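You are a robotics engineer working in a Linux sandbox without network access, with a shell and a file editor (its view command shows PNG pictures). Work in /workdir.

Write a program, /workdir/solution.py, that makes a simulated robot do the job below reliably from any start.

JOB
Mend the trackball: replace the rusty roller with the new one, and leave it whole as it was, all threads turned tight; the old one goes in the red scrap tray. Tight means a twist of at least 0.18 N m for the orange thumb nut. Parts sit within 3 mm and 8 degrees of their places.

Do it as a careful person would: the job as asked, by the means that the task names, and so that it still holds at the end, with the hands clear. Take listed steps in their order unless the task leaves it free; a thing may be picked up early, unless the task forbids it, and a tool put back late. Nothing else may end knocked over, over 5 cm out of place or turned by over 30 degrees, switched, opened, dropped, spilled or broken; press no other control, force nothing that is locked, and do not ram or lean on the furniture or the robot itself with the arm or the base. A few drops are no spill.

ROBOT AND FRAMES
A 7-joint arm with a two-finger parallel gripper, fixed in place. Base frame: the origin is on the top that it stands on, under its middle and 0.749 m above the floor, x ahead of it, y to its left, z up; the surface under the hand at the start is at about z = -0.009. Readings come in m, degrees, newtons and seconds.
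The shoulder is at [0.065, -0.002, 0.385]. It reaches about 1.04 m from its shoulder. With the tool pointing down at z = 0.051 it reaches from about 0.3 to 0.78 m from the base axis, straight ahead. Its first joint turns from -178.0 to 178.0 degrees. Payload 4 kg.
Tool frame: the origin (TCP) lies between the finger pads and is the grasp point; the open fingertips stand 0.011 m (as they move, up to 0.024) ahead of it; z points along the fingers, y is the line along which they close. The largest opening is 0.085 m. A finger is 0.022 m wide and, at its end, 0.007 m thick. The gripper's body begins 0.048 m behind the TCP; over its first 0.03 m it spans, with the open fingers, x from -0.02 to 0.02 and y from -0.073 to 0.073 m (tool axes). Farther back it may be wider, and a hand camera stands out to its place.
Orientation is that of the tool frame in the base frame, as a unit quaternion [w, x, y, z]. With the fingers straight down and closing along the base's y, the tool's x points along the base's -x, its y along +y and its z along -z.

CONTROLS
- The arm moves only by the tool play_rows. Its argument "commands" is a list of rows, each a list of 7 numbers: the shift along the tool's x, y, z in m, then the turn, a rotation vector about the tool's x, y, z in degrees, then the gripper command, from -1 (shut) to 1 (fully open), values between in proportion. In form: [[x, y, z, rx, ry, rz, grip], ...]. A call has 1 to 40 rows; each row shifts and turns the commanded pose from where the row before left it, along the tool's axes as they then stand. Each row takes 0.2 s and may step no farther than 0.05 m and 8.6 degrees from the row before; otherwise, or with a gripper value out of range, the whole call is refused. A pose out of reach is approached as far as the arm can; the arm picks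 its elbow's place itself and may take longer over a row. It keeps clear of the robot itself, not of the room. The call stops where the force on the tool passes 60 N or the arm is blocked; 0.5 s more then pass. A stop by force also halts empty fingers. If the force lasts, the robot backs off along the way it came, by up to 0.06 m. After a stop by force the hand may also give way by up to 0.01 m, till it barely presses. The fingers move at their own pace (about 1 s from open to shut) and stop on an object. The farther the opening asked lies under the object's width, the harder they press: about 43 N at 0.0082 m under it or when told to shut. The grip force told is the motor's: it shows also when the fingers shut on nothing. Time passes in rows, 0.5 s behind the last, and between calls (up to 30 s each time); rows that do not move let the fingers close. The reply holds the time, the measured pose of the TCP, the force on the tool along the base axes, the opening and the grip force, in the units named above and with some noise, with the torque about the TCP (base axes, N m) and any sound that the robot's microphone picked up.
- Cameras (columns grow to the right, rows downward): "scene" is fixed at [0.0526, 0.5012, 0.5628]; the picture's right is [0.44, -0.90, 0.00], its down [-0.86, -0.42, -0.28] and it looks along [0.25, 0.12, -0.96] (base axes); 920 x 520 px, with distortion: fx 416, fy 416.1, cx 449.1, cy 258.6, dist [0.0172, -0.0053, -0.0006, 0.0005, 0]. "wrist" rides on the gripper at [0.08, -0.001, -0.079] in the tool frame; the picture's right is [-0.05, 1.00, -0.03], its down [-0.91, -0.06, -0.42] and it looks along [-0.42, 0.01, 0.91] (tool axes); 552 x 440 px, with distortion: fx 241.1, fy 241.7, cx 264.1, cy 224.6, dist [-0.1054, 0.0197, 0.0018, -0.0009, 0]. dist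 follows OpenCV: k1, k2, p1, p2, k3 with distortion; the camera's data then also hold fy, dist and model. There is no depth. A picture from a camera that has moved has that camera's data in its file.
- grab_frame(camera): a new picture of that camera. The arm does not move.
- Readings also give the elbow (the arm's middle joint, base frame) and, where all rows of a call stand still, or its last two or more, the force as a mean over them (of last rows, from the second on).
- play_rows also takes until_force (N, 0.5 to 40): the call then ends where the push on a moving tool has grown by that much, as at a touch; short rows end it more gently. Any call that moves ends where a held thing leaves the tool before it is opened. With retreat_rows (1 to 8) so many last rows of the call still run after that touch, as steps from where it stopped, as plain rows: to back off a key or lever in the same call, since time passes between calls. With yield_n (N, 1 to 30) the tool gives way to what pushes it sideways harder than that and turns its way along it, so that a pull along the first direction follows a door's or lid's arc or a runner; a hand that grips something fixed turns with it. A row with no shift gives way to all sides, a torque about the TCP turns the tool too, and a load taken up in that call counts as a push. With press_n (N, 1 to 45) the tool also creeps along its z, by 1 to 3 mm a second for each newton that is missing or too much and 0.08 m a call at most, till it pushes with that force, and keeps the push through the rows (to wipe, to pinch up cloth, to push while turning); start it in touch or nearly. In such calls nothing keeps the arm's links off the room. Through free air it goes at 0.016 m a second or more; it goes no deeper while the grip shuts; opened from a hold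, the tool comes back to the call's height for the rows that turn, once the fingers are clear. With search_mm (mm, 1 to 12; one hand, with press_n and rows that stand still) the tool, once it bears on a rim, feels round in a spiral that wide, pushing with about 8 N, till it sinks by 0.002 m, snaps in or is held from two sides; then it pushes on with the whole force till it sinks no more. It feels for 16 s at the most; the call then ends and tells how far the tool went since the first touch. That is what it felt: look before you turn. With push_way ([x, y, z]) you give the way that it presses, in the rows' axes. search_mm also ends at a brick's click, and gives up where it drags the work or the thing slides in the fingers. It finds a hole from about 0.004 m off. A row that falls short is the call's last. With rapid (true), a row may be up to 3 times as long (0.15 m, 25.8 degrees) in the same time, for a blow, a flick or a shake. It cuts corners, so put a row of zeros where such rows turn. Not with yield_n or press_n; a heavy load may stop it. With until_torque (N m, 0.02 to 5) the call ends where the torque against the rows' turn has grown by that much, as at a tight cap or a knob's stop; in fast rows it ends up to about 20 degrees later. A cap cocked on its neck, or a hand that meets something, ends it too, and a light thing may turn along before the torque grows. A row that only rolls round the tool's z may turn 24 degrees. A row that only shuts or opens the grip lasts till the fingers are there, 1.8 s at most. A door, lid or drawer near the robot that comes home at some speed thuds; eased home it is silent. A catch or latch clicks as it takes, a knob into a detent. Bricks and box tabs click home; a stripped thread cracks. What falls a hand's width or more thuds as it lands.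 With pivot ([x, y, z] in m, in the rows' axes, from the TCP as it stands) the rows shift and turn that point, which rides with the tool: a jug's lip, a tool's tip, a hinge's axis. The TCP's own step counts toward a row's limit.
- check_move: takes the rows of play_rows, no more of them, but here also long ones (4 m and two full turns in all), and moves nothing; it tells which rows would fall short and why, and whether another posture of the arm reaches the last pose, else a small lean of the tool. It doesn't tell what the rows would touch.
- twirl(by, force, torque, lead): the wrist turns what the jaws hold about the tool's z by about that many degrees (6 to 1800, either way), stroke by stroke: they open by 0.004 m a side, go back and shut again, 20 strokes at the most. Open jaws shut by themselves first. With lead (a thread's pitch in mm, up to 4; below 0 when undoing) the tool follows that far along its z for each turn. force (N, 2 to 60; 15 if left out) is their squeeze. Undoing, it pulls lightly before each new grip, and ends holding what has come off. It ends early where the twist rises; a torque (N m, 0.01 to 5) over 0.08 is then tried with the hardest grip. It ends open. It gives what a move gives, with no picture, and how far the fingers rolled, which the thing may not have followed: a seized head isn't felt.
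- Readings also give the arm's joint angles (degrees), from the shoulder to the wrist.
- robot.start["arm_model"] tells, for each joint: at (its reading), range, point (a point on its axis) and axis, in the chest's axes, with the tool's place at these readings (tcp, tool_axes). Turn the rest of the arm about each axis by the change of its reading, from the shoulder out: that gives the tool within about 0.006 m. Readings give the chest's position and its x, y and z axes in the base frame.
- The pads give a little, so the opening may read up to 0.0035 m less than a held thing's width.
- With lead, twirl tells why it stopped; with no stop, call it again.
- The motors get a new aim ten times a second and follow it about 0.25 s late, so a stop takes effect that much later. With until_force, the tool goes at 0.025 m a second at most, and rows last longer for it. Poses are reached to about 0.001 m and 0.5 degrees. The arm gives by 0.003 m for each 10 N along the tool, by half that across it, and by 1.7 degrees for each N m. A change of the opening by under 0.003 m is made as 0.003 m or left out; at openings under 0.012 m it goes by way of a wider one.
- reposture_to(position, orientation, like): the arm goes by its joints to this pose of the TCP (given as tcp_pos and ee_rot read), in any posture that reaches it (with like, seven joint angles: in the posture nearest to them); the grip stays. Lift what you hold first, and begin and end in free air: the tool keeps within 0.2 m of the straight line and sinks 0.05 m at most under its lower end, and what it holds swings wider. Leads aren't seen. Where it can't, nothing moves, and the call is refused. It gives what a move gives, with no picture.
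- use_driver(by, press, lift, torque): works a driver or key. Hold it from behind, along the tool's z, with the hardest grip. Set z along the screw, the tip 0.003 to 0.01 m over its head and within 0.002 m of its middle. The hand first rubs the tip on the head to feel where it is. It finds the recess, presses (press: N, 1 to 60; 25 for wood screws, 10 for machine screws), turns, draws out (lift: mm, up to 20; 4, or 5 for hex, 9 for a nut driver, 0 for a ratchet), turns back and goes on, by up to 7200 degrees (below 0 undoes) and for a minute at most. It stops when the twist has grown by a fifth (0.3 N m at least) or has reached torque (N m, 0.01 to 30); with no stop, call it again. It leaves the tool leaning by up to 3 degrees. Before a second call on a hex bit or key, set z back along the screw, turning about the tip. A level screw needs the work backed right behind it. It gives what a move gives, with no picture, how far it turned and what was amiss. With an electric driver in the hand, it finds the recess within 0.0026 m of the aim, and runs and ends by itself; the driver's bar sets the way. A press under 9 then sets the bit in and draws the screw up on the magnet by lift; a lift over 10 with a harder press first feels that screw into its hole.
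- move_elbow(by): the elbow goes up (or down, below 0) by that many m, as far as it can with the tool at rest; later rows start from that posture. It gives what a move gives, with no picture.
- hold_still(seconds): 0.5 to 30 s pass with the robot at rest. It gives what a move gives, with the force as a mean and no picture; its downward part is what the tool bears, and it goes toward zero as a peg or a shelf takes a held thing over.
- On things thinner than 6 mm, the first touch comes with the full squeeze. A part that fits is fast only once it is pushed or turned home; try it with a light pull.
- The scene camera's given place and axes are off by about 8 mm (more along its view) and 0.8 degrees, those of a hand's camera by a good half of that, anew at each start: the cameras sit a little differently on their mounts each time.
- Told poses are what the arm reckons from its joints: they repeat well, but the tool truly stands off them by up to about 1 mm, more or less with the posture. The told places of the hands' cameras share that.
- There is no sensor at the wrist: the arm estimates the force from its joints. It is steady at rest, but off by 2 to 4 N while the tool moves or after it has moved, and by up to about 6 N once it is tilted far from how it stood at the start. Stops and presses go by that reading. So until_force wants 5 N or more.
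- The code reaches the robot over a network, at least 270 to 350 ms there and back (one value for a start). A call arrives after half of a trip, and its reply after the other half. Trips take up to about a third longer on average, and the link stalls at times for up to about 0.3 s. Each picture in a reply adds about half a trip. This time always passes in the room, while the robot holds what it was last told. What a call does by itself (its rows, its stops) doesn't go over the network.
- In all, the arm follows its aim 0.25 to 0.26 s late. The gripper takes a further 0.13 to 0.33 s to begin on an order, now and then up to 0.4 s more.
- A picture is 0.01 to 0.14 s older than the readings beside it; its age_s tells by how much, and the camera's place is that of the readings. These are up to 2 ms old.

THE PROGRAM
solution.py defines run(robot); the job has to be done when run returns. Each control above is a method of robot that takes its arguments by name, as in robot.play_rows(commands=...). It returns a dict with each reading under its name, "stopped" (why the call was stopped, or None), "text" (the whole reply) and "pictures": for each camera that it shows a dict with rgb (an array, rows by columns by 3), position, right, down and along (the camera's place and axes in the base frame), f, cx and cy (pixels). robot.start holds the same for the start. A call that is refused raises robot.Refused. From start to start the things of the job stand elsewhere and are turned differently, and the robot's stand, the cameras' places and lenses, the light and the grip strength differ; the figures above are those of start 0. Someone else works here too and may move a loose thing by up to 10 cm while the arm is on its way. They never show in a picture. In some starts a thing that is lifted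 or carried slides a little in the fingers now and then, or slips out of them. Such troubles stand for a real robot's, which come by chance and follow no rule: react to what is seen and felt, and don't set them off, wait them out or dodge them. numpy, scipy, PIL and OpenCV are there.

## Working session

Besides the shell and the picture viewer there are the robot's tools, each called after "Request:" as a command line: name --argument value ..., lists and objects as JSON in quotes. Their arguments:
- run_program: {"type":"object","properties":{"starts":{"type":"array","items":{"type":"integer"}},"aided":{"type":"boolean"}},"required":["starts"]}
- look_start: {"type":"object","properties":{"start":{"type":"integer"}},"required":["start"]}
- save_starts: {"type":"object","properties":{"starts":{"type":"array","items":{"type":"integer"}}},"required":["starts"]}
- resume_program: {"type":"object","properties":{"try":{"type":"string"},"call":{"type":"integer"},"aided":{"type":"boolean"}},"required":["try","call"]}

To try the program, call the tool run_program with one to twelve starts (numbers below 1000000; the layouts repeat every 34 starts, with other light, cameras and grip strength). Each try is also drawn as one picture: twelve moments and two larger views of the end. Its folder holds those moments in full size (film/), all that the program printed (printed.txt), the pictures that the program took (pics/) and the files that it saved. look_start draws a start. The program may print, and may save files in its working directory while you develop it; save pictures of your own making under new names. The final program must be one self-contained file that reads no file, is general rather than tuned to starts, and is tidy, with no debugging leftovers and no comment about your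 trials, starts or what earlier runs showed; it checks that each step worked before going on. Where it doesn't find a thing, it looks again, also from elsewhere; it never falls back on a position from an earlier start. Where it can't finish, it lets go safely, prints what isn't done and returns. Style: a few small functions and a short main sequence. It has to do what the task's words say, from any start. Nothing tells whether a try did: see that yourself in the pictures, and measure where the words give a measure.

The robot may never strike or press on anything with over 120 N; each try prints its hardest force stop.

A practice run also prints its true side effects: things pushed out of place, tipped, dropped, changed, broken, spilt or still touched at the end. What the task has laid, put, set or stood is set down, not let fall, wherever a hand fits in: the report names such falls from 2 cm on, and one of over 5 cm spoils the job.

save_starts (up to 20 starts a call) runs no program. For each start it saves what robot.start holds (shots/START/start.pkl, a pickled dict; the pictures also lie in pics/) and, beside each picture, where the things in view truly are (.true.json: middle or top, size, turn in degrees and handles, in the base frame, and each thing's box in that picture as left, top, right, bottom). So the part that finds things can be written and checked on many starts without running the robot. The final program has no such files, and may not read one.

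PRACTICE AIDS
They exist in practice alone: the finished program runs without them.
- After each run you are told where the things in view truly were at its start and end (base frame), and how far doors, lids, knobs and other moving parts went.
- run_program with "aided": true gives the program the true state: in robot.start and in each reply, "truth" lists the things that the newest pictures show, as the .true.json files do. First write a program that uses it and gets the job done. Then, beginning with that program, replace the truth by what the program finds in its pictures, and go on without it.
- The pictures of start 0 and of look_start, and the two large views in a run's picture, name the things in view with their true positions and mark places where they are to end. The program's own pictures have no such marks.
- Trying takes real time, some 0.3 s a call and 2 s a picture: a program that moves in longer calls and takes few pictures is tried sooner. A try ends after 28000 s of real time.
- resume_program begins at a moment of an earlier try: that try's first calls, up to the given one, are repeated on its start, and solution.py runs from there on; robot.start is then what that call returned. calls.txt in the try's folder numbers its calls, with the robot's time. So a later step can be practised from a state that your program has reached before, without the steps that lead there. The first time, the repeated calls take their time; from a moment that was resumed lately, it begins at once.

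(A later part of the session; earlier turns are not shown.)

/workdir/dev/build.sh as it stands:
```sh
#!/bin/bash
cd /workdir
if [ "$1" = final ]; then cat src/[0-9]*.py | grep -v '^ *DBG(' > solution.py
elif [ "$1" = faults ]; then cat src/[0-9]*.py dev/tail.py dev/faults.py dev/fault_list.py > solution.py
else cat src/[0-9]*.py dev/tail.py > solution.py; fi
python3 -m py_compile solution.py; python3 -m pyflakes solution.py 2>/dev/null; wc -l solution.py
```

```bash
cd /workdir && ls runs/049_start3085 runs/049_start3085/film && ls runs/049_start3085/pics | tail -6 && python3 - <<'E'
import glob
from PIL import Image, ImageDraw
ims=[]
for d in sorted(glob.glob('runs/049_start*')):
    f=sorted(glob.glob(d+'/film/11_*.png'))[0]
    im=Image.open(f).convert('RGB'); print(f,im.size)
    im=im.resize((480,int(480*im.size[1]/im.size[0]))); ImageDraw.Draw(im).text((5,5),d[-4:],fill=(255,0,255)); ims.append(im)
w,h=ims[0].size
M=Image.new('RGB',(w*4,h*3))
for i,im in enumerate(ims): M.paste(im,(i%4*w,i//4*h))
M.save('dev/end049.png')
E
```

```text
runs/049_start3085:
calls.txt
film
film.png
pics
printed.txt
solution.py

runs/049_start3085/film:
00_0s.png
01_34s.png
02_80s.png
03_162s.png
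04_233s.png
05_338s.png
06_471s.png
07_655s.png
08_851s.png
09_1055s.png
10_1234s.png
11_1401s.png
503_wrist.json
503_wrist.png
505_wrist.json
505_wrist.png
644_wrist.json
644_wrist.png
runs/049_start3078/film/11_1333s.png (640, 400)
runs/049_start3079/film/11_1355s.png (640, 400)
runs/049_start3080/film/11_1381s.png (640, 400)
runs/049_start3081/film/11_1806s.png (640, 400)
runs/049_start3082/film/11_1407s.png (640, 400)
runs/049_start3083/film/11_1443s.png (640, 400)
runs/049_start3084/film/11_1493s.png (640, 400)
runs/049_start3085/film/11_1401s.png (640, 400)
runs/049_start3086/film/11_1291s.png (640, 400)
runs/049_start3087/film/11_1572s.png (640, 400)
runs/049_start3088/film/11_1470s.png (640, 400)
runs/049_start3089/film/11_1324s.png (640, 400)
```

View /workdir/dev/end049.png

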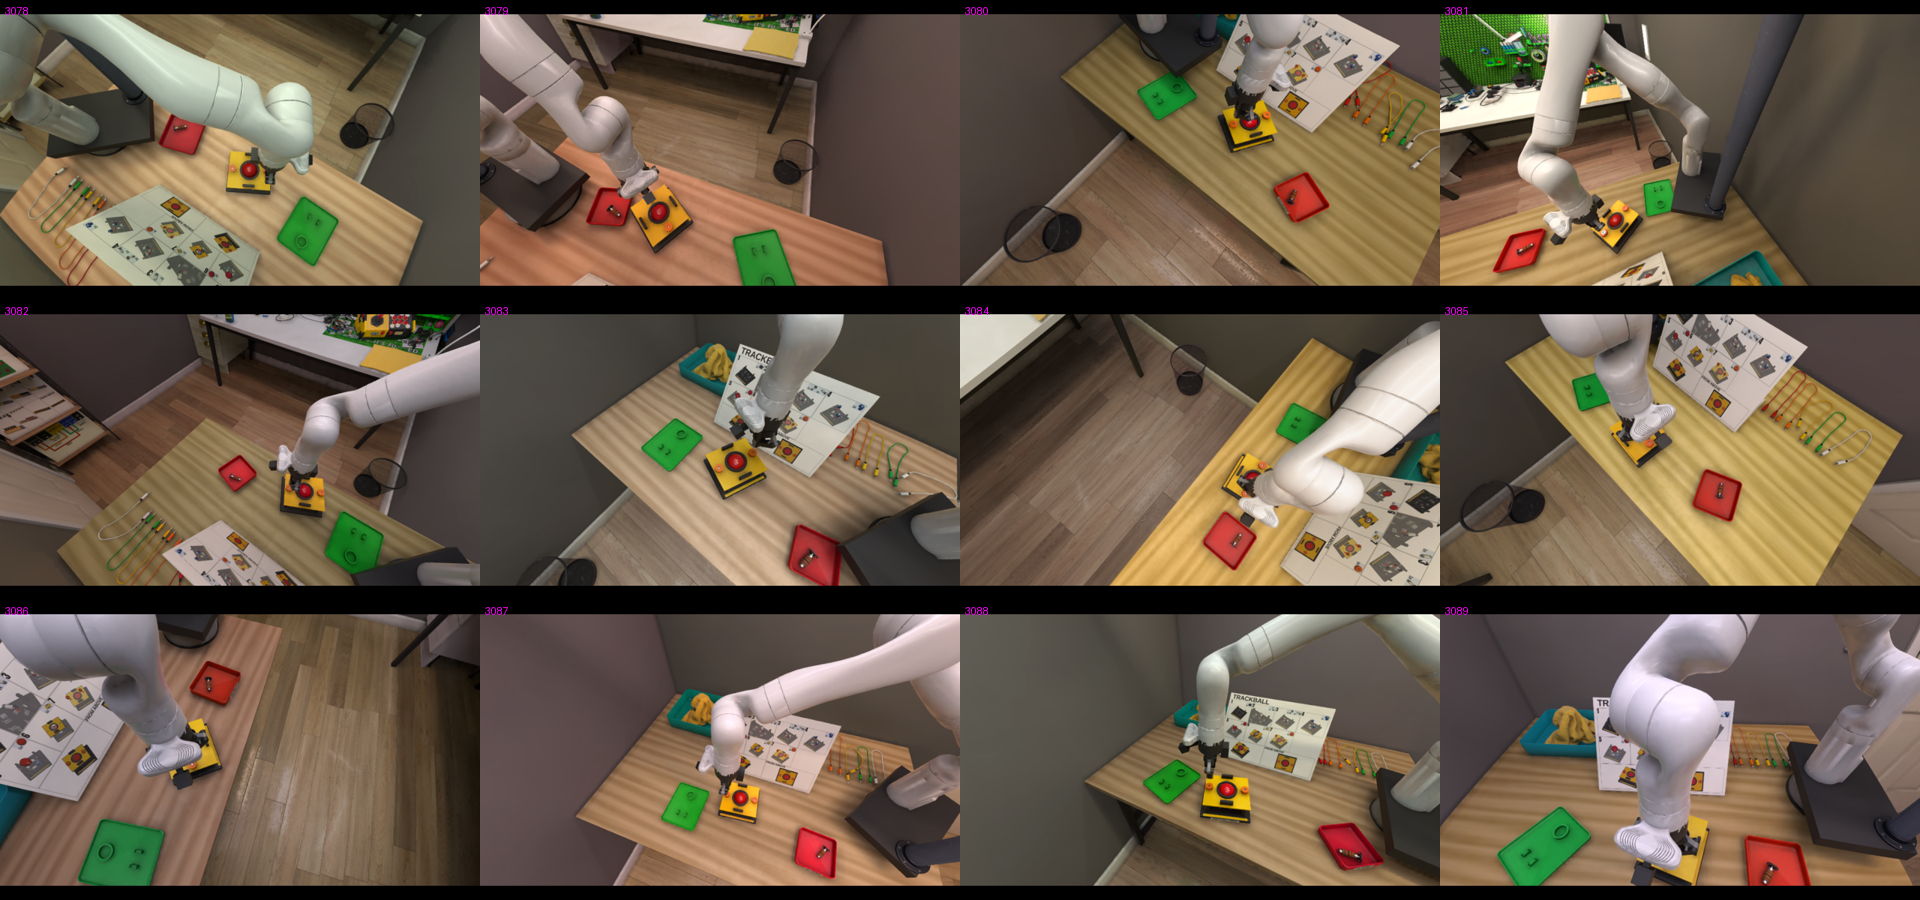

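```bash
cd /workdir && python3 - <<'E'
import glob
from PIL import Image, ImageDraw
ims=[]
for d in sorted(glob.glob('runs/049_start*')):
    f=sorted(glob.glob(d+'/pics/*_wrist.png'))[-1]
    im=Image.open(f).convert('RGB')
    im=im.resize((440,int(440*im.size[1]/im.size[0]))); ImageDraw.Draw(im).text((5,5),d[-4:]+' '+f.split('/')[-1],fill=(255,0,255)); ims.append(im)
w,h=ims[0].size
M=Image.new('RGB',(w*4,h*3))
for i,im in enumerate(ims): M.paste(im,(i%4*w,i//4*h))
M.save('dev/endw049.png')
E
ls runs/049_start3081/pics | grep png | tr '\n' ' '; echo; head -3 runs/049_start3081/calls.txt | cut -c1-250; wc -l runs/049_start3081/calls.txt
```

```text
000_scene.png 000_wrist.png 001_scene.png 003_wrist.png 006_wrist.png 008_wrist.png 011_wrist.png 013_wrist.png 023_wrist.png 027_wrist.png 076_wrist.png 087_wrist.png 130_wrist.png 140_wrist.png 148_wrist.png 157_wrist.png 160_wrist.png 168_wrist.png 170_wrist.png 179_wrist.png 182_wrist.png 184_wrist.png 187_wrist.png 189_wrist.png 191_wrist.png 200_wrist.png 210_wrist.png 217_wrist.png 219_wrist.png 227_wrist.png 230_wrist.png 238_wrist.png 240_wrist.png 257_wrist.png 265_wrist.png 267_wrist.png 283_wrist.png 290_wrist.png 292_wrist.png 306_wrist.png 314_wrist.png 316_wrist.png 329_wrist.png 338_wrist.png 340_wrist.png 507_wrist.png 515_wrist.png 526_wrist.png 528_wrist.png 530_wrist.png 537_wrist.png 547_wrist.png 556_wrist.png 558_wrist.png 660_wrist.png 668_wrist.png 678_wrist.png 680_wrist.png 682_wrist.png 690_wrist.png 699_wrist.png 706_wrist.png 708_wrist.png 875_wrist.png 
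1 0.2 s grab_frame
2 4.8 s play_rows
3 5.1 s grab_frame
818 runs/049_start3081/calls.txt
```

View /workdir/dev/endw049.png

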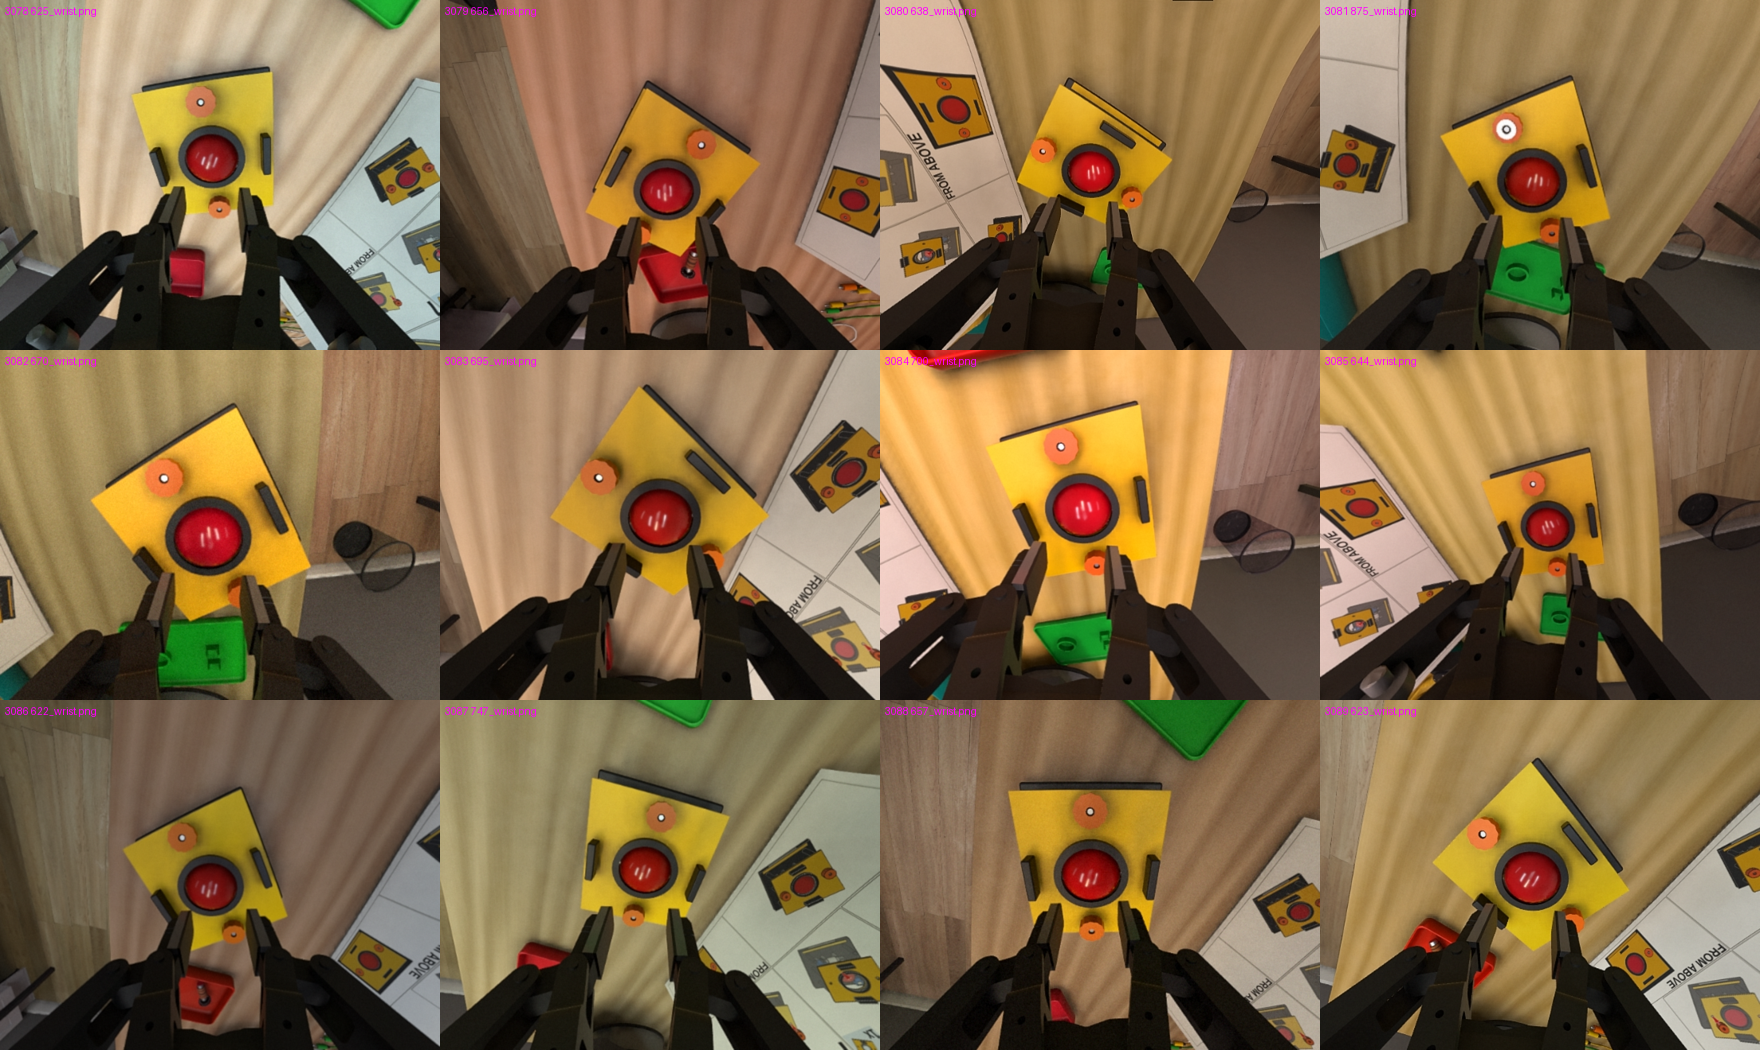

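```bash
cd /workdir && python3 - <<'E'
import glob
from PIL import Image, ImageDraw
ims=[]
for n in [11,27,87,329,338,340,507,515,526,528,530,537,547,556,558,660,668,678,680,682,690,699,706,708,875]:
    f='runs/049_start3081/pics/%03d_wrist.png'%n
    im=Image.open(f).convert('RGB').crop((100,60,460,360))
    ImageDraw.Draw(im).text((5,5),str(n),fill=(255,0,255)); ims.append(im)
w,h=ims[0].size
M=Image.new('RGB',(w*5,h*5))
for i,im in enumerate(ims): M.paste(im,(i%5*w,i//5*h))
M.save('dev/m3081.png')
E
```

```text
(no output)
```

View /workdir/dev/m3081.png

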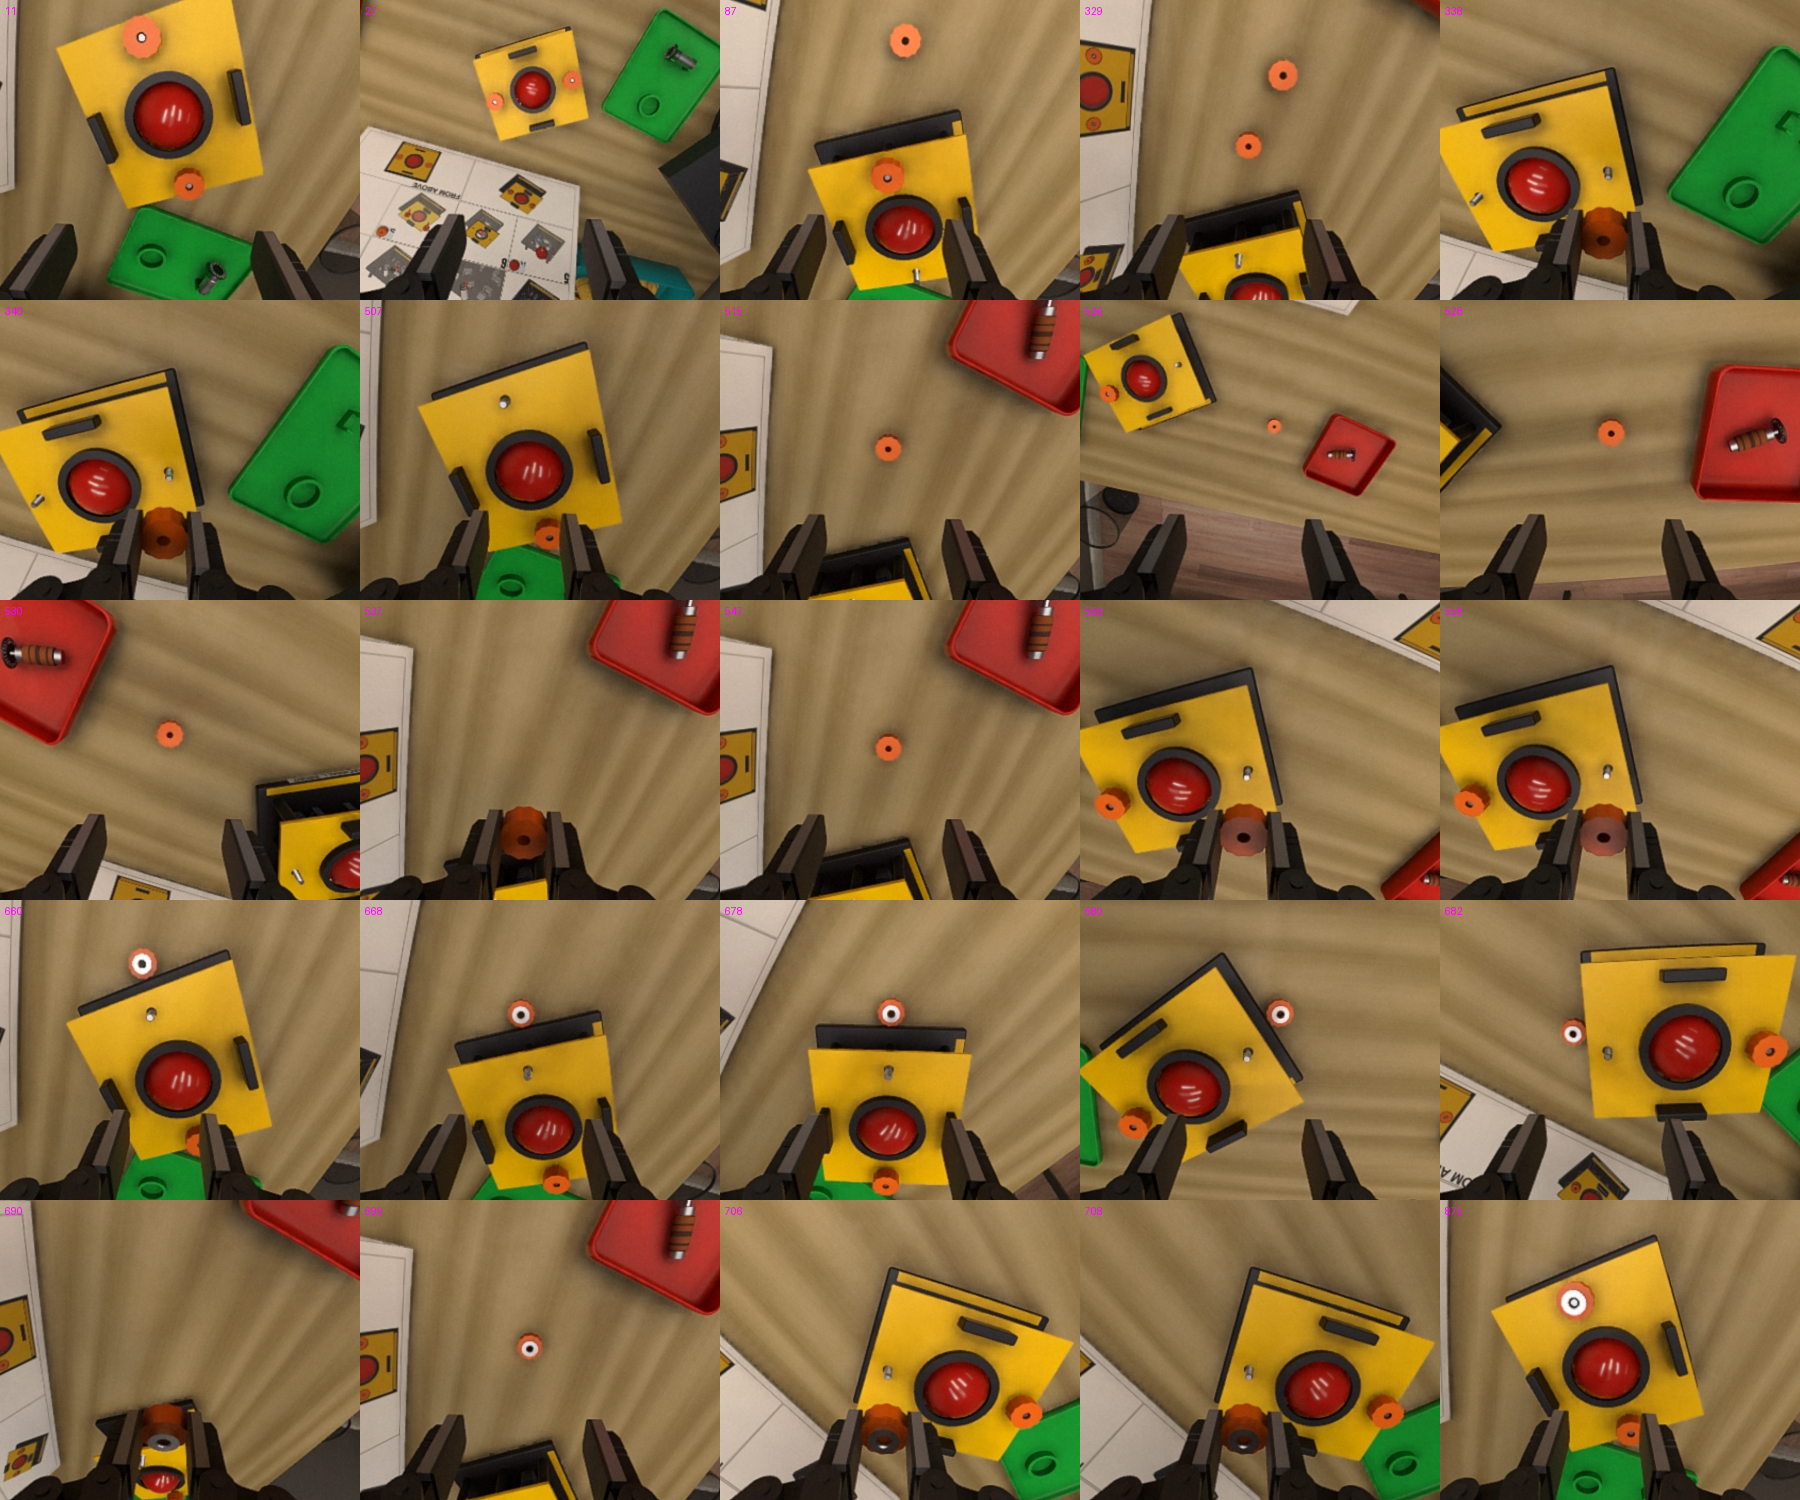

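```bash
cd /workdir && grep -n grab_frame runs/049_start3081/calls.txt | tail -24; sed -n 468,530p runs/049_start3081/calls.txt; cat dev/tail.py; ls dev
```

```text
269:269 734.4 s grab_frame
271:271 738.2 s grab_frame
284:284 766.7 s grab_frame
292:292 788.1 s grab_frame
294:294 791.5 s grab_frame
455:455 1069.7 s grab_frame
463:463 1089.1 s grab_frame
473:473 1114.1 s grab_frame
475:475 1122.9 s grab_frame
477:477 1129.3 s grab_frame
484:484 1162.7 s grab_frame
493:493 1182.5 s grab_frame
502:502 1207.5 s grab_frame
504:504 1211.0 s grab_frame
603:603 1384.0 s grab_frame
611:611 1402.0 s grab_frame
621:621 1421.7 s grab_frame
623:623 1426.8 s grab_frame
625:625 1433.3 s grab_frame
632:632 1465.1 s grab_frame
641:641 1485.3 s grab_frame
648:648 1504.8 s grab_frame
650:650 1508.3 s grab_frame
813:813 1792.4 s grab_frame
468 1103.0 s play_rows
469 1104.8 s play_rows
470 1106.9 s play_rows
471 1108.5 s play_rows
472 1113.8 s play_rows
473 1114.1 s grab_frame
474 1122.6 s play_rows
475 1122.9 s grab_frame
476 1129.0 s play_rows
477 1129.3 s grab_frame
478 1148.3 s play_rows
479 1153.6 s play_rows
480 1155.8 s play_rows
481 1157.7 s play_rows
482 1159.5 s play_rows
483 1162.3 s play_rows
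484 1162.7 s grab_frame
485 1167.7 s play_rows
486 1172.5 s play_rows
487 1173.5 s play_rows
488 1175.0 s play_rows
489 1176.5 s play_rows
490 1178.3 s play_rows
491 1180.0 s play_rows
492 1182.1 s play_rows
493 1182.5 s grab_frame
494 1186.0 s play_rows
495 1191.3 s play_rows
496 1192.5 s play_rows
497 1194.8 s play_rows
498 1196.8 s play_rows
499 1198.7 s play_rows
500 1204.1 s play_rows
501 1207.1 s move_elbow
502 1207.5 s grab_frame
503 1210.7 s play_rows
504 1211.0 s grab_frame
505 1216.7 s play_rows
506 1221.2 s play_rows
507 1222.2 s play_rows
508 1233.5 s play_rows
509 1242.2 s play_rows
510 1244.3 s play_rows
511 1245.5 s play_rows
512 1250.6 s play_rows
513 1252.7 s play_rows
514 1253.8 s play_rows
515 1255.1 s play_rows
516 1256.1 s play_rows
517 1257.3 s play_rows
518 1258.3 s play_rows
519 1259.4 s play_rows
520 1260.5 s play_rows
521 1261.6 s play_rows
522 1262.6 s play_rows
523 1263.7 s play_rows
524 1265.5 s play_rows
525 1266.6 s play_rows
526 1268.2 s play_rows
527 1270.2 s play_rows
528 1271.3 s play_rows
529 1272.3 s play_rows
530 1273.4 s play_rows


# ---- development logging
import pickle as _pk, time as _tm
_run = run
class _Spy:
    def __init__(s, r): s.r = r; s.start = r.start; s.Refused = r.Refused; s.n = 0; s.log = []; s.f = open("log.txt", "w")
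    def __getattr__(s, name):
        def call(**kw):
            import inspect
            who = '<'.join(f.function for f in inspect.stack(0)[1:7] if f.function not in ('follow', 'run', '<module>', 'go', 'stand'))
            o = getattr(s.r, name)(**kw); s.n += 1
            s.log.append((name, kw, {k: ({c: {a: b for a, b in p.items() if a != 'rgb'} for c, p in v.items()} if k == 'pictures' else v) for k, v in o.items()}))
            opt = {k: v for k, v in kw.items() if k != 'commands'}
            if 'tcp_pos' in o:
                ex = [l[:90] for l in o['text'].split('\n') if not l.startswith(('chest', 'elbow', 'ee_rot', 'joint', 't:', 'tcp', 'wrist', 'mean', 'gr'))]
                print(s.n, 't%.0f' % o['t'], who, len(kw.get('commands', [])), opt or '', np.round(np.multiply(o['tcp_pos'], 1e3), 1).tolist(), 'F', o.get('mean force', o['wrist_force']), 'T', o['wrist_torque'][2], 'w%.1f' % (o['gripper_width'] * 1e3), 'j', [round(x) for x in o['joint angles']], *ex, file=s.f, flush=True)
            else:
                print(s.n, who, opt, file=s.f, flush=True)
            return o
        return call
def run(robot):
    global SPY
    SPY = _Spy(robot); t0 = _tm.time(); c0 = _tm.process_time()
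    try: _run(SPY)
    except Exception as e:
        import traceback; print('CRASH', repr(e), [(f.name, f.lineno) for f in traceback.extract_tb(e.__traceback__)[-4:]])
    finally:
        _pk.dump((robot.start, SPY.log), open("log.pkl", "wb"))
        print('calls', SPY.n, 'real %.0f' % (_tm.time() - t0), 'cpu %.0f' % (_tm.process_time() - c0))
def DBG(tag, *a):
    a = list(a); extra = ''
    if len(a) > 2 and isinstance(a[1], View):
        th, v, pose = a[:3]; a = [th.name] + a[3:]
        old = a.pop() if np.shape(a[-1]) == (4, 4) else None
        px = v.project(apply(pose, corners_of(th.shape))); c = (px.min(0) + px.max(0)) / 2; half = min(np.ptp(px, axis=0).max() / 2 + 18, 300); z = 150 / half; o = c - half
        im = np.clip(v.rgb[:, :, ::-1], 0, 255).astype(np.uint8).copy(); im[v.clear == 0] = im[v.clear == 0] * .8 + [0, 25, 0]
        im = cv2.warpAffine(im, np.array([[z, 0, -o[0] * z], [0, z, -o[1] * z]]), (300, 300), flags=cv2.INTER_CUBIC)
        for P, col in ((old, (255, 255, 255)), (pose, (255, 255, 0))):
            if P is not None:
                for _, k in th.shape:
                    for p in v.outline(apply(P, k))[1]: cv2.circle(im, tuple(int(x) for x in np.round((p - o) * z)), 1, col, -1)
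        for e in v.edges(th.shape, pose, 2)[0]: cv2.circle(im, tuple(int(x) for x in np.round((e[3:5] - o) * z)), 1, (255, 0, 255), -1)
        cv2.imwrite('d%03d_%s_%s.png' % (SPY.n, tag, th.name.replace(' ', '')), im)
        k = corners_of(ROLLER if 'roller' in th.name else th.shape); mid = apply(pose, (k.min(0) + k.max(0)) / 2)
        tr = [o for n, _, o in SPY.log if n == 'grab_frame'][-1].get('truth') or []
        tr = [t for t in tr if {'trackball': 'trackball base', 'ball': 'red ball'}.get(th.name, th.name) in t['name'] and 'centre' in t]
        extra = 'at %s y%.0f' % (mid.round(1).tolist(), bearing(pose[:, 0]))
        if tr:
            t = min(tr, key=lambda t: norm(np.multiply(t['centre'], 1e3) - mid))
            extra += ' err %s dy%.0f tilt%s' % ((mid - np.multiply(t['centre'], 1e3)).round(1).tolist(), wrap(bearing(pose[:, 0]) - t['yaw']), t.get('tilt'))
    print('  #', SPY.n, tag, *a, extra, file=SPY.f, flush=True)
np.set_printoptions(suppress=True, legacy='1.25') if np.__version__ >= '2' else np.set_printoptions(suppress=True)
D.npy
L.py
audit.py
build.sh
cal16.pkl
dl.sh
drops.py
drops2.py
ds.sh
e_survey.py
end049.png
endw049.png
ev.sh
fault_list.py
faults.py
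final_030.py
final_044.py
final_049.py
g1.py
g2.py
lg.sh
lib0.py
m.png
m2.png
m3081.png
mk_roll.py
mont.py
nips.py
nutlog.py
ov.py
ov_scene_0.png
ov_scene_12.png
ov_scene_24.png
ov_wrist_0.png
ov_wrist_17.png
pairs.pkl
pairs.py
replay.py
roll.pkl
rollers.pkl
seek.pkl
slides.py
src_020
src_021
src_028
src_030
src_036
src_037
src_039
src_044
src_048
stage1.pkl
sub.py
t_a.py
t_b.py
t_blind.py
t_c.py
t_cal.py
t_col.py
t_d.py
t_dim.py
t_e.py
t_elb.py
t_f.py
t_free.py
t_g.py
t_h.py
t_hole.py
t_i.py
t_insp.py
t_j.py
t_k.py
t_l.py
t_leaf.py
t_m.py
t_n.py
t_new.py
t_o.py
t_ori.py
t_p.py
t_plate.py
t_q.py
t_r.py
t_rep.py
t_rusty.py
t_s.py
t_scene.py
t_seek.py
t_spot.py
t_sr.py
t_tight.py
t_tight2.py
t_u.py
t_v.py
t_w.py
tail.py
tight.pkl
track.py
v0.py
x_tight.py
```

```bash
cd /workdir && dev/build.sh && cat dev/lg.sh dev/dl.sh dev/nutlog.py dev/replay.py | head -80
```

```text
1625 solution.py
#!/bin/bash
# lg.sh run from to [width]
awk -v a=$2 -v b=$3 '{n=($1=="#")?$2:$1; if(n>=a&&n<=b)print}' /workdir/runs/$1/log.txt | grep -vE 'handiest|look<' | sed -E 's/play<//; s/<(attempt|mend|lift_out)[a-z_<]*//; s/; the commanded.*//; s/ j \[.*, (-?[0-9]+), (-?[0-9]+)\]/ j \1,\2/; s/stopped in row/STOP/; s/the force on the tool changed by as much as was asked/force/; s/the torque grew by the amount asked/torque/; s/, /,/g' | cut -c1-${4:-150}
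#!/bin/bash
# dl.sh run from to
awk -v a=${2:-0} -v b=${3:-9999} '{n=($1=="#")?$2:$1} /INJECT/{f=1} f && n>=a && n<=b' runs/$1/log.txt | grep -E 'INJECT|# [0-9]+ (wheel|set_right|lower)|TROUBLE|feel<take<set_r|set_fingers<take<set_r|inspect [a-z ]+ 0.[5-9]' | sed -E 's/ t[0-9]+ play</ /; s/<take<[^ ]*//; s/ F \[.*\] T [-0-9.]+//; s/ j \[.*//; s/ at \[[^]]*\] y[-0-9]+//; s/\{.*\}//; s/ (rusty|new) roller//; s/ up \[[^]]*\]//; s/ 0.0 \[0.1 0.  1. \]//; s/^  # //; s/ tilt[0-9]+//; s/something is //' | cut -c1-70 | tr '\n' '|' | sed 's/INJECT/\nINJECT/g; s/TROUBLE[^|]*|/&\n   /g'; echo
exec(open('/workdir/dev/L.py').read())
st,log=pickle.load(open(f'/workdir/runs/{sys.argv[1]}/log.pkl','rb'))
out=[]
for i,(n,kw,o) in enumerate(log,1):
    if int(sys.argv[2])<=i<=int(sys.argv[3]) and 'tcp_pos' in o and o['gripper_width']<.028:
        T=o['truth']; b=[t for t in T if t['name']=='trackball base'][0]
        u=min([t for t in T if 'thumb' in t['name']],key=lambda t:norm(np.subtract(t['centre'],o['tcp_pos'])))
        out.append('%d:%d/%d T%.2f'%(i,b['yaw'],wrap(u['yaw']-b['yaw']),o['wrist_torque'][2]))
print('  '.join(out)); print(u)

# ---- replay of a logged try up to a call
import glob as _gl, os as _os
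class _Replay:
    def __init__(s, r):
        s.r = r; s.Refused = r.Refused; d = '/workdir/runs/' + REPLAY[0]
        s.start, log = _pk.load(open(d + '/log.pkl', 'rb'))
        files = sorted(_gl.glob(d + '/pics/*.png'), key=lambda f: int(_os.path.basename(f).split('_')[0]))
        s.files = files[-sum(n == 'grab_frame' for n, _, _ in log):]; s.log = log[:REPLAY[1]]
    def __getattr__(s, name):
        def call(**kw):
            if not s.log: return getattr(s.r, name)(**kw)
            if name == 'move_elbow' and s.log[0][0] != name: raise s.Refused('no')
            n, k, o = s.log.pop(0)
            assert n == name, (n, name, len(s.log))
            if n == 'grab_frame': o['pictures'][k['camera']]['rgb'] = cv2.imread(s.files.pop(0))[:, :, ::-1]
            return o
        return call
_run2 = run
def run(robot): _run2(_Replay(robot))
```

Request:
run_program --starts '[3081,3083,3087,3088]' --aided true

```text
start 3081: the program ran to its end; ended at 1506 s after 675 calls; force stops 0; side effects: none; picture: runs/050_start3081/film.png
truly, at the start (base frame, m): trackball base middle [0.34, 0.289, 0.028], turned 64.0 degrees; new roller middle [0.222, 0.085, 0.011], turned 23.0 degrees; red ball middle [0.34, 0.289, 0.044], turned 64.0 degrees; trackball cover middle [0.34, 0.289, 0.058], turned 64.0 degrees; orange thumb nut middle [0.315, 0.238, 0.059], turned 64.0 degrees; orange thumb nut middle [0.365, 0.34, 0.059], turned 64.0 degrees; scrap top [0.673, 0.427, -0.004], turned 22.0 degrees; trackball leaflet middle [0.261, 0.537, 0.124], turned 32.0 degrees; spares tray middle [0.203, 0.119, 0.002], turned 23.0 degrees
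truly, at the end (base frame, m): trackball base middle [0.342, 0.289, 0.028], turned 65.0 degrees; red ball middle [0.342, 0.289, 0.044], turned 68.0 degrees; trackball cover middle [0.342, 0.289, 0.058], turned 65.0 degrees; orange thumb nut middle [0.318, 0.238, 0.059], turned 115.0 degrees; orange thumb nut middle [0.365, 0.34, 0.059], turned 117.0 degrees; rusty roller middle [0.66, 0.422, 0.006], turned 51.0 degrees; scrap top [0.673, 0.427, -0.004], turned 22.0 degrees; trackball leaflet middle [0.261, 0.537, 0.124], turned 32.0 degrees; spares tray middle [0.203, 0.119, 0.002], turned 23.0 degrees; red scrap tray middle [0.673, 0.427, 0.006], turned 22.0 degrees
screw_on, try 1: the fingers missed the thumb nut
calls 675 real 2557 cpu 74

start 3083: the program ran to its end; ended at 1508 s after 660 calls; force stops 0; side effects: none; picture: runs/050_start3083/film.png
truly, at the start (base frame, m): trackball base middle [0.426, 0.352, 0.031], turned -84.0 degrees; new roller middle [0.586, 0.565, 0.012], turned -149.0 degrees; red ball middle [0.426, 0.352, 0.048], turned -84.0 degrees; trackball cover middle [0.426, 0.352, 0.063], turned -84.0 degrees; orange thumb nut middle [0.42, 0.414, 0.065], turned -84.0 degrees; orange thumb nut middle [0.432, 0.29, 0.065], turned -84.0 degrees; scrap top [0.109, 0.25, -0.006], turned -137.0 degrees; trackball leaflet middle [0.531, 0.148, 0.123], turned -147.0 degrees; red lead plug middle [0.354, -0.017, -0.004], turned -142.0 degrees
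truly, at the end (base frame, m): trackball base middle [0.426, 0.351, 0.031], turned -85.0 degrees; new roller middle [0.395, 0.344, 0.025], turned -85.0 degrees; steel roller middle [0.427, 0.383, 0.025], turned 5.0 degrees; idler roller middle [0.451, 0.331, 0.025], turned -130.0 degrees; red ball middle [0.426, 0.351, 0.048], turned -92.0 degrees; trackball cover middle [0.426, 0.352, 0.063], turned -84.0 degrees; orange thumb nut middle [0.42, 0.414, 0.065], turned -167.0 degrees; orange thumb nut middle [0.432, 0.289, 0.065], turned -159.0 degrees; rusty roller middle [0.113, 0.269, 0.005], turned 9.0 degrees; scrap top [0.108, 0.256, -0.006], turned -136.0 degrees; trackball leaflet middle [0.531, 0.148, 0.123], turned -147.0 degrees; spares tray middle [0.612, 0.531, 0.002], turned -148.0 degrees; red lead plug middle [0.354, -0.017, -0.004], turned -142.0 degrees; red scrap tray middle [0.108, 0.256, 0.004], turned -136.0 degrees; red lead plug middle [0.368, -0.061, -0.003], turned 153.0 degrees; orange lead plug middle [0.318, -0.062, -0.004], turned -147.0 degrees
scrap, try 1: a move ended early (stopped in row 6: the held thing left the tool; the commanded pose is now the measured one)
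calls 660 real 2463 cpu 78

start 3087: the program ran to its end; ended at 1618 s after 701 calls; force stops 0; side effects: none; picture: runs/050_start3087/film.png
truly, at the start (base frame, m): trackball base middle [0.396, 0.461, 0.03], turned -137.0 degrees; new roller middle [0.491, 0.675, 0.014], turned -145.0 degrees; red ball middle [0.396, 0.461, 0.046], turned -137.0 degrees; trackball cover middle [0.396, 0.461, 0.059], turned -137.0 degrees; orange thumb nut middle [0.436, 0.498, 0.06], turned -137.0 degrees; orange thumb nut middle [0.356, 0.423, 0.06], turned -137.0 degrees; scrap top [0.103, 0.356, -0.001], turned -148.0 degrees; red scrap tray middle [0.103, 0.356, 0.008], turned -148.0 degrees
truly, at the end (base frame, m): trackball base middle [0.397, 0.463, 0.03], turned -137.0 degrees; red ball middle [0.397, 0.463, 0.045], turned -137.0 degrees; trackball cover middle [0.398, 0.464, 0.059], turned -137.0 degrees; orange thumb nut middle [0.437, 0.5, 0.06], turned 61.0 degrees; orange thumb nut middle [0.357, 0.426, 0.06], turned -119.0 degrees; rusty roller middle [0.092, 0.368, 0.008], turned -87.0 degrees; scrap top [0.103, 0.356, -0.001], turned -148.0 degrees; spares tray middle [0.514, 0.646, 0.005], turned -145.0 degrees; trackball leaflet middle [0.485, 0.239, 0.128], turned -145.0 degrees; red scrap tray middle [0.103, 0.356, 0.008], turned -148.0 degrees
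take_off, try 1: a move ended early (stopped in row 2: the held thing left the tool; the commanded pose is now the measured one)
calls 701 real 2708 cpu 107

start 3088: the program ran to its end; ended at 1312 s after 568 calls; force stops 0; side effects: none; picture: runs/050_start3088/film.png
truly, at the start (base frame, m): trackball base middle [0.565, 0.252, 0.04], turned -156.0 degrees; new roller middle [0.807, 0.319, 0.021], turned 171.0 degrees; red ball middle [0.565, 0.252, 0.057], turned -156.0 degrees; trackball cover middle [0.565, 0.252, 0.073], turned -156.0 degrees; orange thumb nut middle [0.623, 0.278, 0.074], turned -156.0 degrees; orange thumb nut middle [0.508, 0.226, 0.074], turned -156.0 degrees; scrap top [0.184, 0.199, 0.003], turned -141.0 degrees; red scrap tray middle [0.184, 0.199, 0.013], turned -141.0 degrees
truly, at the end (base frame, m): trackball base middle [0.565, 0.252, 0.04], turned -156.0 degrees; red ball middle [0.565, 0.252, 0.057], turned -155.0 degrees; trackball cover middle [0.566, 0.252, 0.073], turned -156.0 degrees; orange thumb nut middle [0.623, 0.278, 0.074], turned 176.0 degrees; orange thumb nut middle [0.508, 0.226, 0.074], turned -10.0 degrees; rusty roller middle [0.182, 0.228, 0.014], turned -171.0 degrees; scrap top [0.184, 0.199, 0.003], turned -141.0 degrees; spares tray middle [0.805, 0.275, 0.011], turned 171.0 degrees; trackball leaflet middle [0.533, -0.098, 0.132], turned -173.0 degrees
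calls 568 real 2008 cpu 45
```

```bash
cd /workdir && grep -n TROUBLE runs/050_start3081/log.txt; N=$(grep TROUBLE runs/050_start3081/log.txt | head -1 | awk '{print $2}'); dev/lg.sh 050_start3081 $((N-10)) $((N+50)) 170; grep 'set_fingers<take' runs/050_start3081/log.txt | sed -E 's/ j \[.*//' | cut -c1-170; grep survey runs/050_start3081/log.txt | grep '#'
```

```text
650:  # 487 TROUBLE the fingers missed the thumb nut 
477 t1098 feel<check_seat<screw_on 12 {'until_force': 8} [318.7,236.8,90.3] F [-2.3,2.7,1.1] T -0.18 w0.0 j 16,-7 STOP 12: force
  # 477 touch thumb nut [ 0.3 -0.1 -0.5] 
478 t1099 rise<check_seat<screw_on 4  [318.3,236.7,141.5] F [-1.4,1.3,-1.6] T -0.31 w0.0 j 26,-3
  # 478 STEP screw_on thumb nut 
479 t1101 set_fingers<reach_for 1  [318.3,236.7,141.1] F [-1.4,1.3,-1.54] T -0.31 w60.5 j 26,-3
480 t1105 travel<find<reach_for 14  [501.4,431.0,142.2] F [-1.9,1.61,0.62] T -0.14 w60.5 j 59,-9
  # 481 spot thumb nut 0.98 at [501.8,430.1,-1.1] y60 err [-0.2,0.1,-0.1] dy-122 tilt0
482 t1109 travel<take 6  [501.8,430.1,141.6] F [-1.2,1.7,2.5] T -0.17 w37.5 j 59,-9
483 t1115 settle<take 4 {'until_force': 15} [501.4,430.7,35.6] F [-0.3,1.4,2.2] T -0.34 w37.5 j 50,-10
484 t1116 settle<take 2  [502.0,429.6,36.6] F [-2.3,2.9,-0.3] T -0.15 w37.5 j 49,-9
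485 t1118 feel<take 7 {'until_force': 12} [501.1,430.3,17.6] F [-1.5,1.5,-0.4] T -0.01 w37.5 j 47,-10
486 t1120 set_fingers<take 1  [501.0,430.2,17.5] F [-1.5,1.48,-0.43] T -0.01 w0.0 j 47,-10
487 t1122 set_fingers<take 1  [501.0,430.3,17.5] F [-1.49,1.47,-0.43] T -0.02 w36.9 j 47,-10
  # 487 TROUBLE the fingers missed the thumb nut 
  # 487 STEP screw_on thumb nut 
488 t1124 rise<free_hand 6  [501.4,430.0,141.4] F [-1.1,1.1,0.3] T -0.06 w36.9 j 59,-8
489 t1125 set_fingers<reach_for 1  [501.5,430.1,141.5] F [-1.14,1.13,0.32] T -0.06 w60.1 j 59,-8
490 t1130 travel<wide_views<hunt 22  [487.6,362.6,329.8] F [-1.3,1.8,0.16] T -0.14 w60.1 j 79,76
  # 491 hunt thumb nut 0.95 at [572.4,481.3,12.9] y57 err [-5.6,-2.7,13.9] dy-137 tilt0
492 t1140 travel<inspect<hunt 15  [579.8,467.8,141.2] F [-2.0,2.0,-1.5] T -0.03 w60.1 j 78,67
494 t1146 travel<inspect<hunt 25  [560.0,489.4,140.9] F [-1.13,0.09,-0.66] T -0.08 w60.1 j 75,-78
  # 495 inspect thumb nut 0.97 up [0. 0. 1.] at [577.6,483.5,-1.8] y55 err [-0.4,-0.5,-0.8] dy-139 tilt0
496 t1168 travel<take 7  [577.2,482.8,141.9] F [-1.5,1.18,0.6] T -0.18 w36.9 j 78,-66
497 t1174 settle<take 4 {'until_force': 15} [577.3,483.1,35.5] F [0.9,-0.5,1.0] T 0.0 w36.9 j 69,-66
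498 t1176 feel<take 7 {'until_force': 12} [577.6,483.4,17.0] F [-1.5,0.9,1.1] T -0.3 w36.9 j 68,-65
499 t1178 set_fingers<take 1  [577.5,483.7,17.8] F [-1.83,1.17,1.13] T -0.22 w24.5 j 68,-65
500 t1180 lift_out<bring<screw_on 5  [577.1,484.2,32.2] F [-2.0,0.8,-0.2] T -0.19 w24.5 j 69,-65
501 t1184 travel<set_down<park 17  [503.0,430.1,141.6] F [-1.7,1.16,-0.92] T -0.15 w24.5 j 61,-12
  # 502 grasp thumb nut [ 0.  -0.  -0.5] [-0.  0.  0.] 0.59 0.62 at [503.0,430.3,122.4] y120 err [0.0,-0.7,-0.6] dy-138 tilt0
503 t1190 settle<lower<set_down 4 {'until_force': 15} [501.4,430.7,50.9] F [-2.4,2.5,1.3] T -0.19 w24.5 j 52,-14
504 t1195 feel<lower<set_down<park 23 {'until_force': 7} [502.1,430.8,17.9] F [-2.1,1.1,0.8] T 0.0 w24.5 j 49,-14 STOP 21: force
  # 504 lower thumb nut [ 0.5  0.2 -0.6] 
505 t1196 spring<set_down<park<bring 1  [502.0,430.8,17.9] F [-2.9,0.4,2.9] T 0.02 w24.5 j 49,-14
506 t1197 set_fingers<release<set_down 1  [501.7,430.2,15.8] F [-2.09,0.87,1.34] T 0.07 w37.5 j 49,-14
507 t1199 release<set_down<park 3  [501.9,430.5,41.7] F [-2.4,2.7,-0.3] T -0.07 w37.5 j 51,-14
508 t1200 rise<reach_for 5  [501.5,430.8,141.6] F [1.9,0.5,0.8] T -0.19 w37.5 j 60,-12
509 t1202 set_fingers<reach_for 1  [501.4,430.9,140.9] F [1.09,1.15,0.53] T -0.14 w59.5 j 60,-12
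510 t1204 travel<find<reach_for 6  [501.4,430.9,140.9] F [1.09,1.16,0.49] T -0.13 w59.5 j 60,-12
  # 511 spot thumb nut 0.92 at [502.1,431.1,-1.1] y119 err [0.1,0.1,-0.1] dy-139 tilt0
512 t1208 travel<take 6  [502.2,431.1,141.9] F [-0.6,1.52,0.21] T 0.1 w36.9 j 61,-13
513 t1214 settle<take 4 {'until_force': 15} [502.4,430.9,35.7] F [-0.4,2.4,0.6] T -0.07 w36.9 j 50,-14
514 t1216 feel<take 6 {'until_force': 12} [501.7,431.5,18.5] F [-2.2,2.0,2.5] T -0.05 w36.9 j 48,-14
515 t1217 set_fingers<take 1  [502.2,431.2,18.5] F [-2.13,1.97,2.56] T -0.05 w24.5 j 48,-14
516 t1219 lift_out<bring<screw_on 5  [501.7,431.4,33.4] F [-1.8,0.8,-0.7] T -0.12 w24.5 j 49,-14
517 t1223 travel<find<bring 16  [365.6,340.0,141.6] F [-0.3,2.68,0.68] T -0.21 w24.5 j 41,4
  # 518 spot trackball 0.59 at [341.6,288.0,57.6] y65 err [0.6,-0.0,29.6] dy0 tilt0
519 t1227 travel<bring<screw_on 6  [365.9,339.1,141.4] F [-0.5,2.7,1.3] T -0.08 w24.5 j 41,4
  # 520 grasp thumb nut [0.  0.  0.4] [-0.  0. -0.] 0.59 0.59 at [365.9,338.8,121.3] y155 err [-0.1,-0.2,-0.7] dy-139 tilt0
  # 520 stud stud [-0.3  0.5] at [365.1,339.7,63.0] y65
521 t1230 settle<lower<enter 3 {'until_force': 15} [364.2,340.2,100.9] F [-2.5,2.4,0.8] T -0.02 w24.5 j 35,2
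522 t1232 settle<lower<enter 2  [365.7,339.3,100.4] F [-0.7,0.6,-0.2] T -0.17 w24.5 j 35,2
523 t1233 settle<lower<enter 2  [365.4,340.6,100.3] F [-2.1,1.7,1.2] T -0.08 w24.5 j 36,1
524 t1234 settle<lower<enter 2  [364.5,339.5,101.3] F [0.1,0.2,-0.4] T -0.21 w24.5 j 36,2
525 t1238 feel<lower<enter<screw_on 15 {'until_force': 12} [365.1,339.5,85.3] F [-2.0,1.4,0.3] T 0.02 w24.5 j 33,1 STOP 13: force
  # 525 lower thumb nut [ 0.  -0.4  0.8] 
526 t1241 screw_on 13  [364.9,338.5,84.9] F [-0.8,-2.6,0.1] T -0.05 w24.5 j 30,-103
527 t1242 set_fingers<screw_on 1  [365.0,340.1,85.1] F [-1.22,-0.27,0.34] T -0.21 w36.9 j 29,-103
528 t1244 spring<tighten<screw_on 1  [364.9,339.7,84.1] F [-1.9,1.4,0.9] T -0.24 w36.9 j 29,-103
529 t1248 tighten<screw_on 12  [365.0,339.5,83.7] F [-1.2,1.7,-0.1] T -0.05 w36.9 j 58,63
530 t1250 set_fingers<tighten<screw_on 1  [364.6,339.0,84.0] F [-1.8,0.75,-0.03] T -0.1 w24.5 j 58,63
531 t1251 spring<tighten<screw_on 1  [364.6,339.1,83.9] F [-6.3,-6.9,29.3] T -0.11 w24.5 j 58,63
532 t1255 tighten<screw_on 19 {'until_torque': 0.28} [365.2,338.8,83.4] F [-5.9,-7.2,27.0] T -0.1 w24.5 j 31,-124
533 t1256 tighten<screw_on 1  [365.2,338.8,83.4] F [-7.5,-7.4,27.9] T -0.1 w24.5 j 30,-127
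534 t1258 tighten<screw_on 1  [365.2,338.8,83.4] F [-8.1,-8.1,27.9] T 0.01 w24.5 j 30,-129
535 t1259 tighten<screw_on 1  [365.2,338.9,83.4] F [-7.6,-8.8,29.5] T -0.13 w24.5 j 30,-132
536 t1260 tighten<screw_on 1  [365.2,338.9,83.4] F [-6.8,-5.2,28.0] T -0.06 w24.5 j 30,-134
537 t1261 tighten<screw_on 1  [365.2,338.9,83.4] F [-6.6,-7.9,29.0] T -0.08 w24.5 j 30,-137
26 t63 play<set_fingers<take<lift_out 1  [316.1, 238.7, 83.8] F [-1.48, -1.48, 1.08] T -0.24 w23.6
69 t206 play<set_fingers<take<lift_out 1  [364.5, 339.9, 84.4] F [-0.55, 1.17, 1.86] T 0.13 w23.6
112 t356 play<set_fingers<take<lift_out 1  [292.7, 312.7, 79.1] F [-1.21, 0.38, 0.89] T -0.11 w7.7
131 t400 play<set_fingers<take<lift_out 1  [340.6, 290.6, 56.3] F [-0.07, 1.48, 1.17] T -0.12 w55.5
161 t477 play<set_fingers<take<lift_out 1  [383.1, 313.3, 55.5] F [-2.4, 1.78, 0.69] T -0.4 w17.7
178 t518 play<set_fingers<take<lift_out 1  [366.3, 278.5, 39.4] F [-1.35, 2.15, 0.12] T 0.04 w15.2
197 t566 play<set_fingers<take<lift_out 1  [221.6, 85.1, 27.5] F [-1.62, 1.74, 0.12] T -0.06 w15.2
219 t621 play<set_fingers<take<lift_out 1  [436.9, 192.6, 33.7] F [-0.52, 1.73, -0.29] T -0.06 w17.7
244 t681 play<set_fingers<take<lift_out 1  [539.2, 283.5, 30.5] F [-1.34, 1.12, 1.68] T -0.09 w55.5
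268 t735 play<set_fingers<take<lift_out 1  [493.2, 308.8, 22.4] F [-0.91, 1.78, 1.97] T -0.1 w7.7
291 t788 play<set_fingers<take<lift_out 1  [435.2, 403.8, 18.8] F [-1.79, 1.7, 0.47] T 0.12 w23.9
486 t1120 play<set_fingers<take<lift_out 1  [501.0, 430.2, 17.5] F [-1.5, 1.48, -0.43] T -0.01 w0.0
487 t1122 play<set_fingers<take<lift_out 1  [501.0, 430.3, 17.5] F [-1.49, 1.47, -0.43] T -0.02 w36.9
499 t1178 play<set_fingers<take<lift_out 1  [577.5, 483.7, 17.8] F [-1.83, 1.17, 1.13] T -0.22 w24.5
515 t1217 play<set_fingers<take<lift_out 1  [502.2, 431.2, 18.5] F [-2.13, 1.97, 2.56] T -0.05 w24.5
  # 0 STEP survey 
  # 18 survey [339.9 289.   51.9] 0.973 [-1.8 -2.9  3.9] [-0.12  0.16 -0.2 ] [0.95, 0.99, 0.96, 0.98, 0.96, 0.9] 
```

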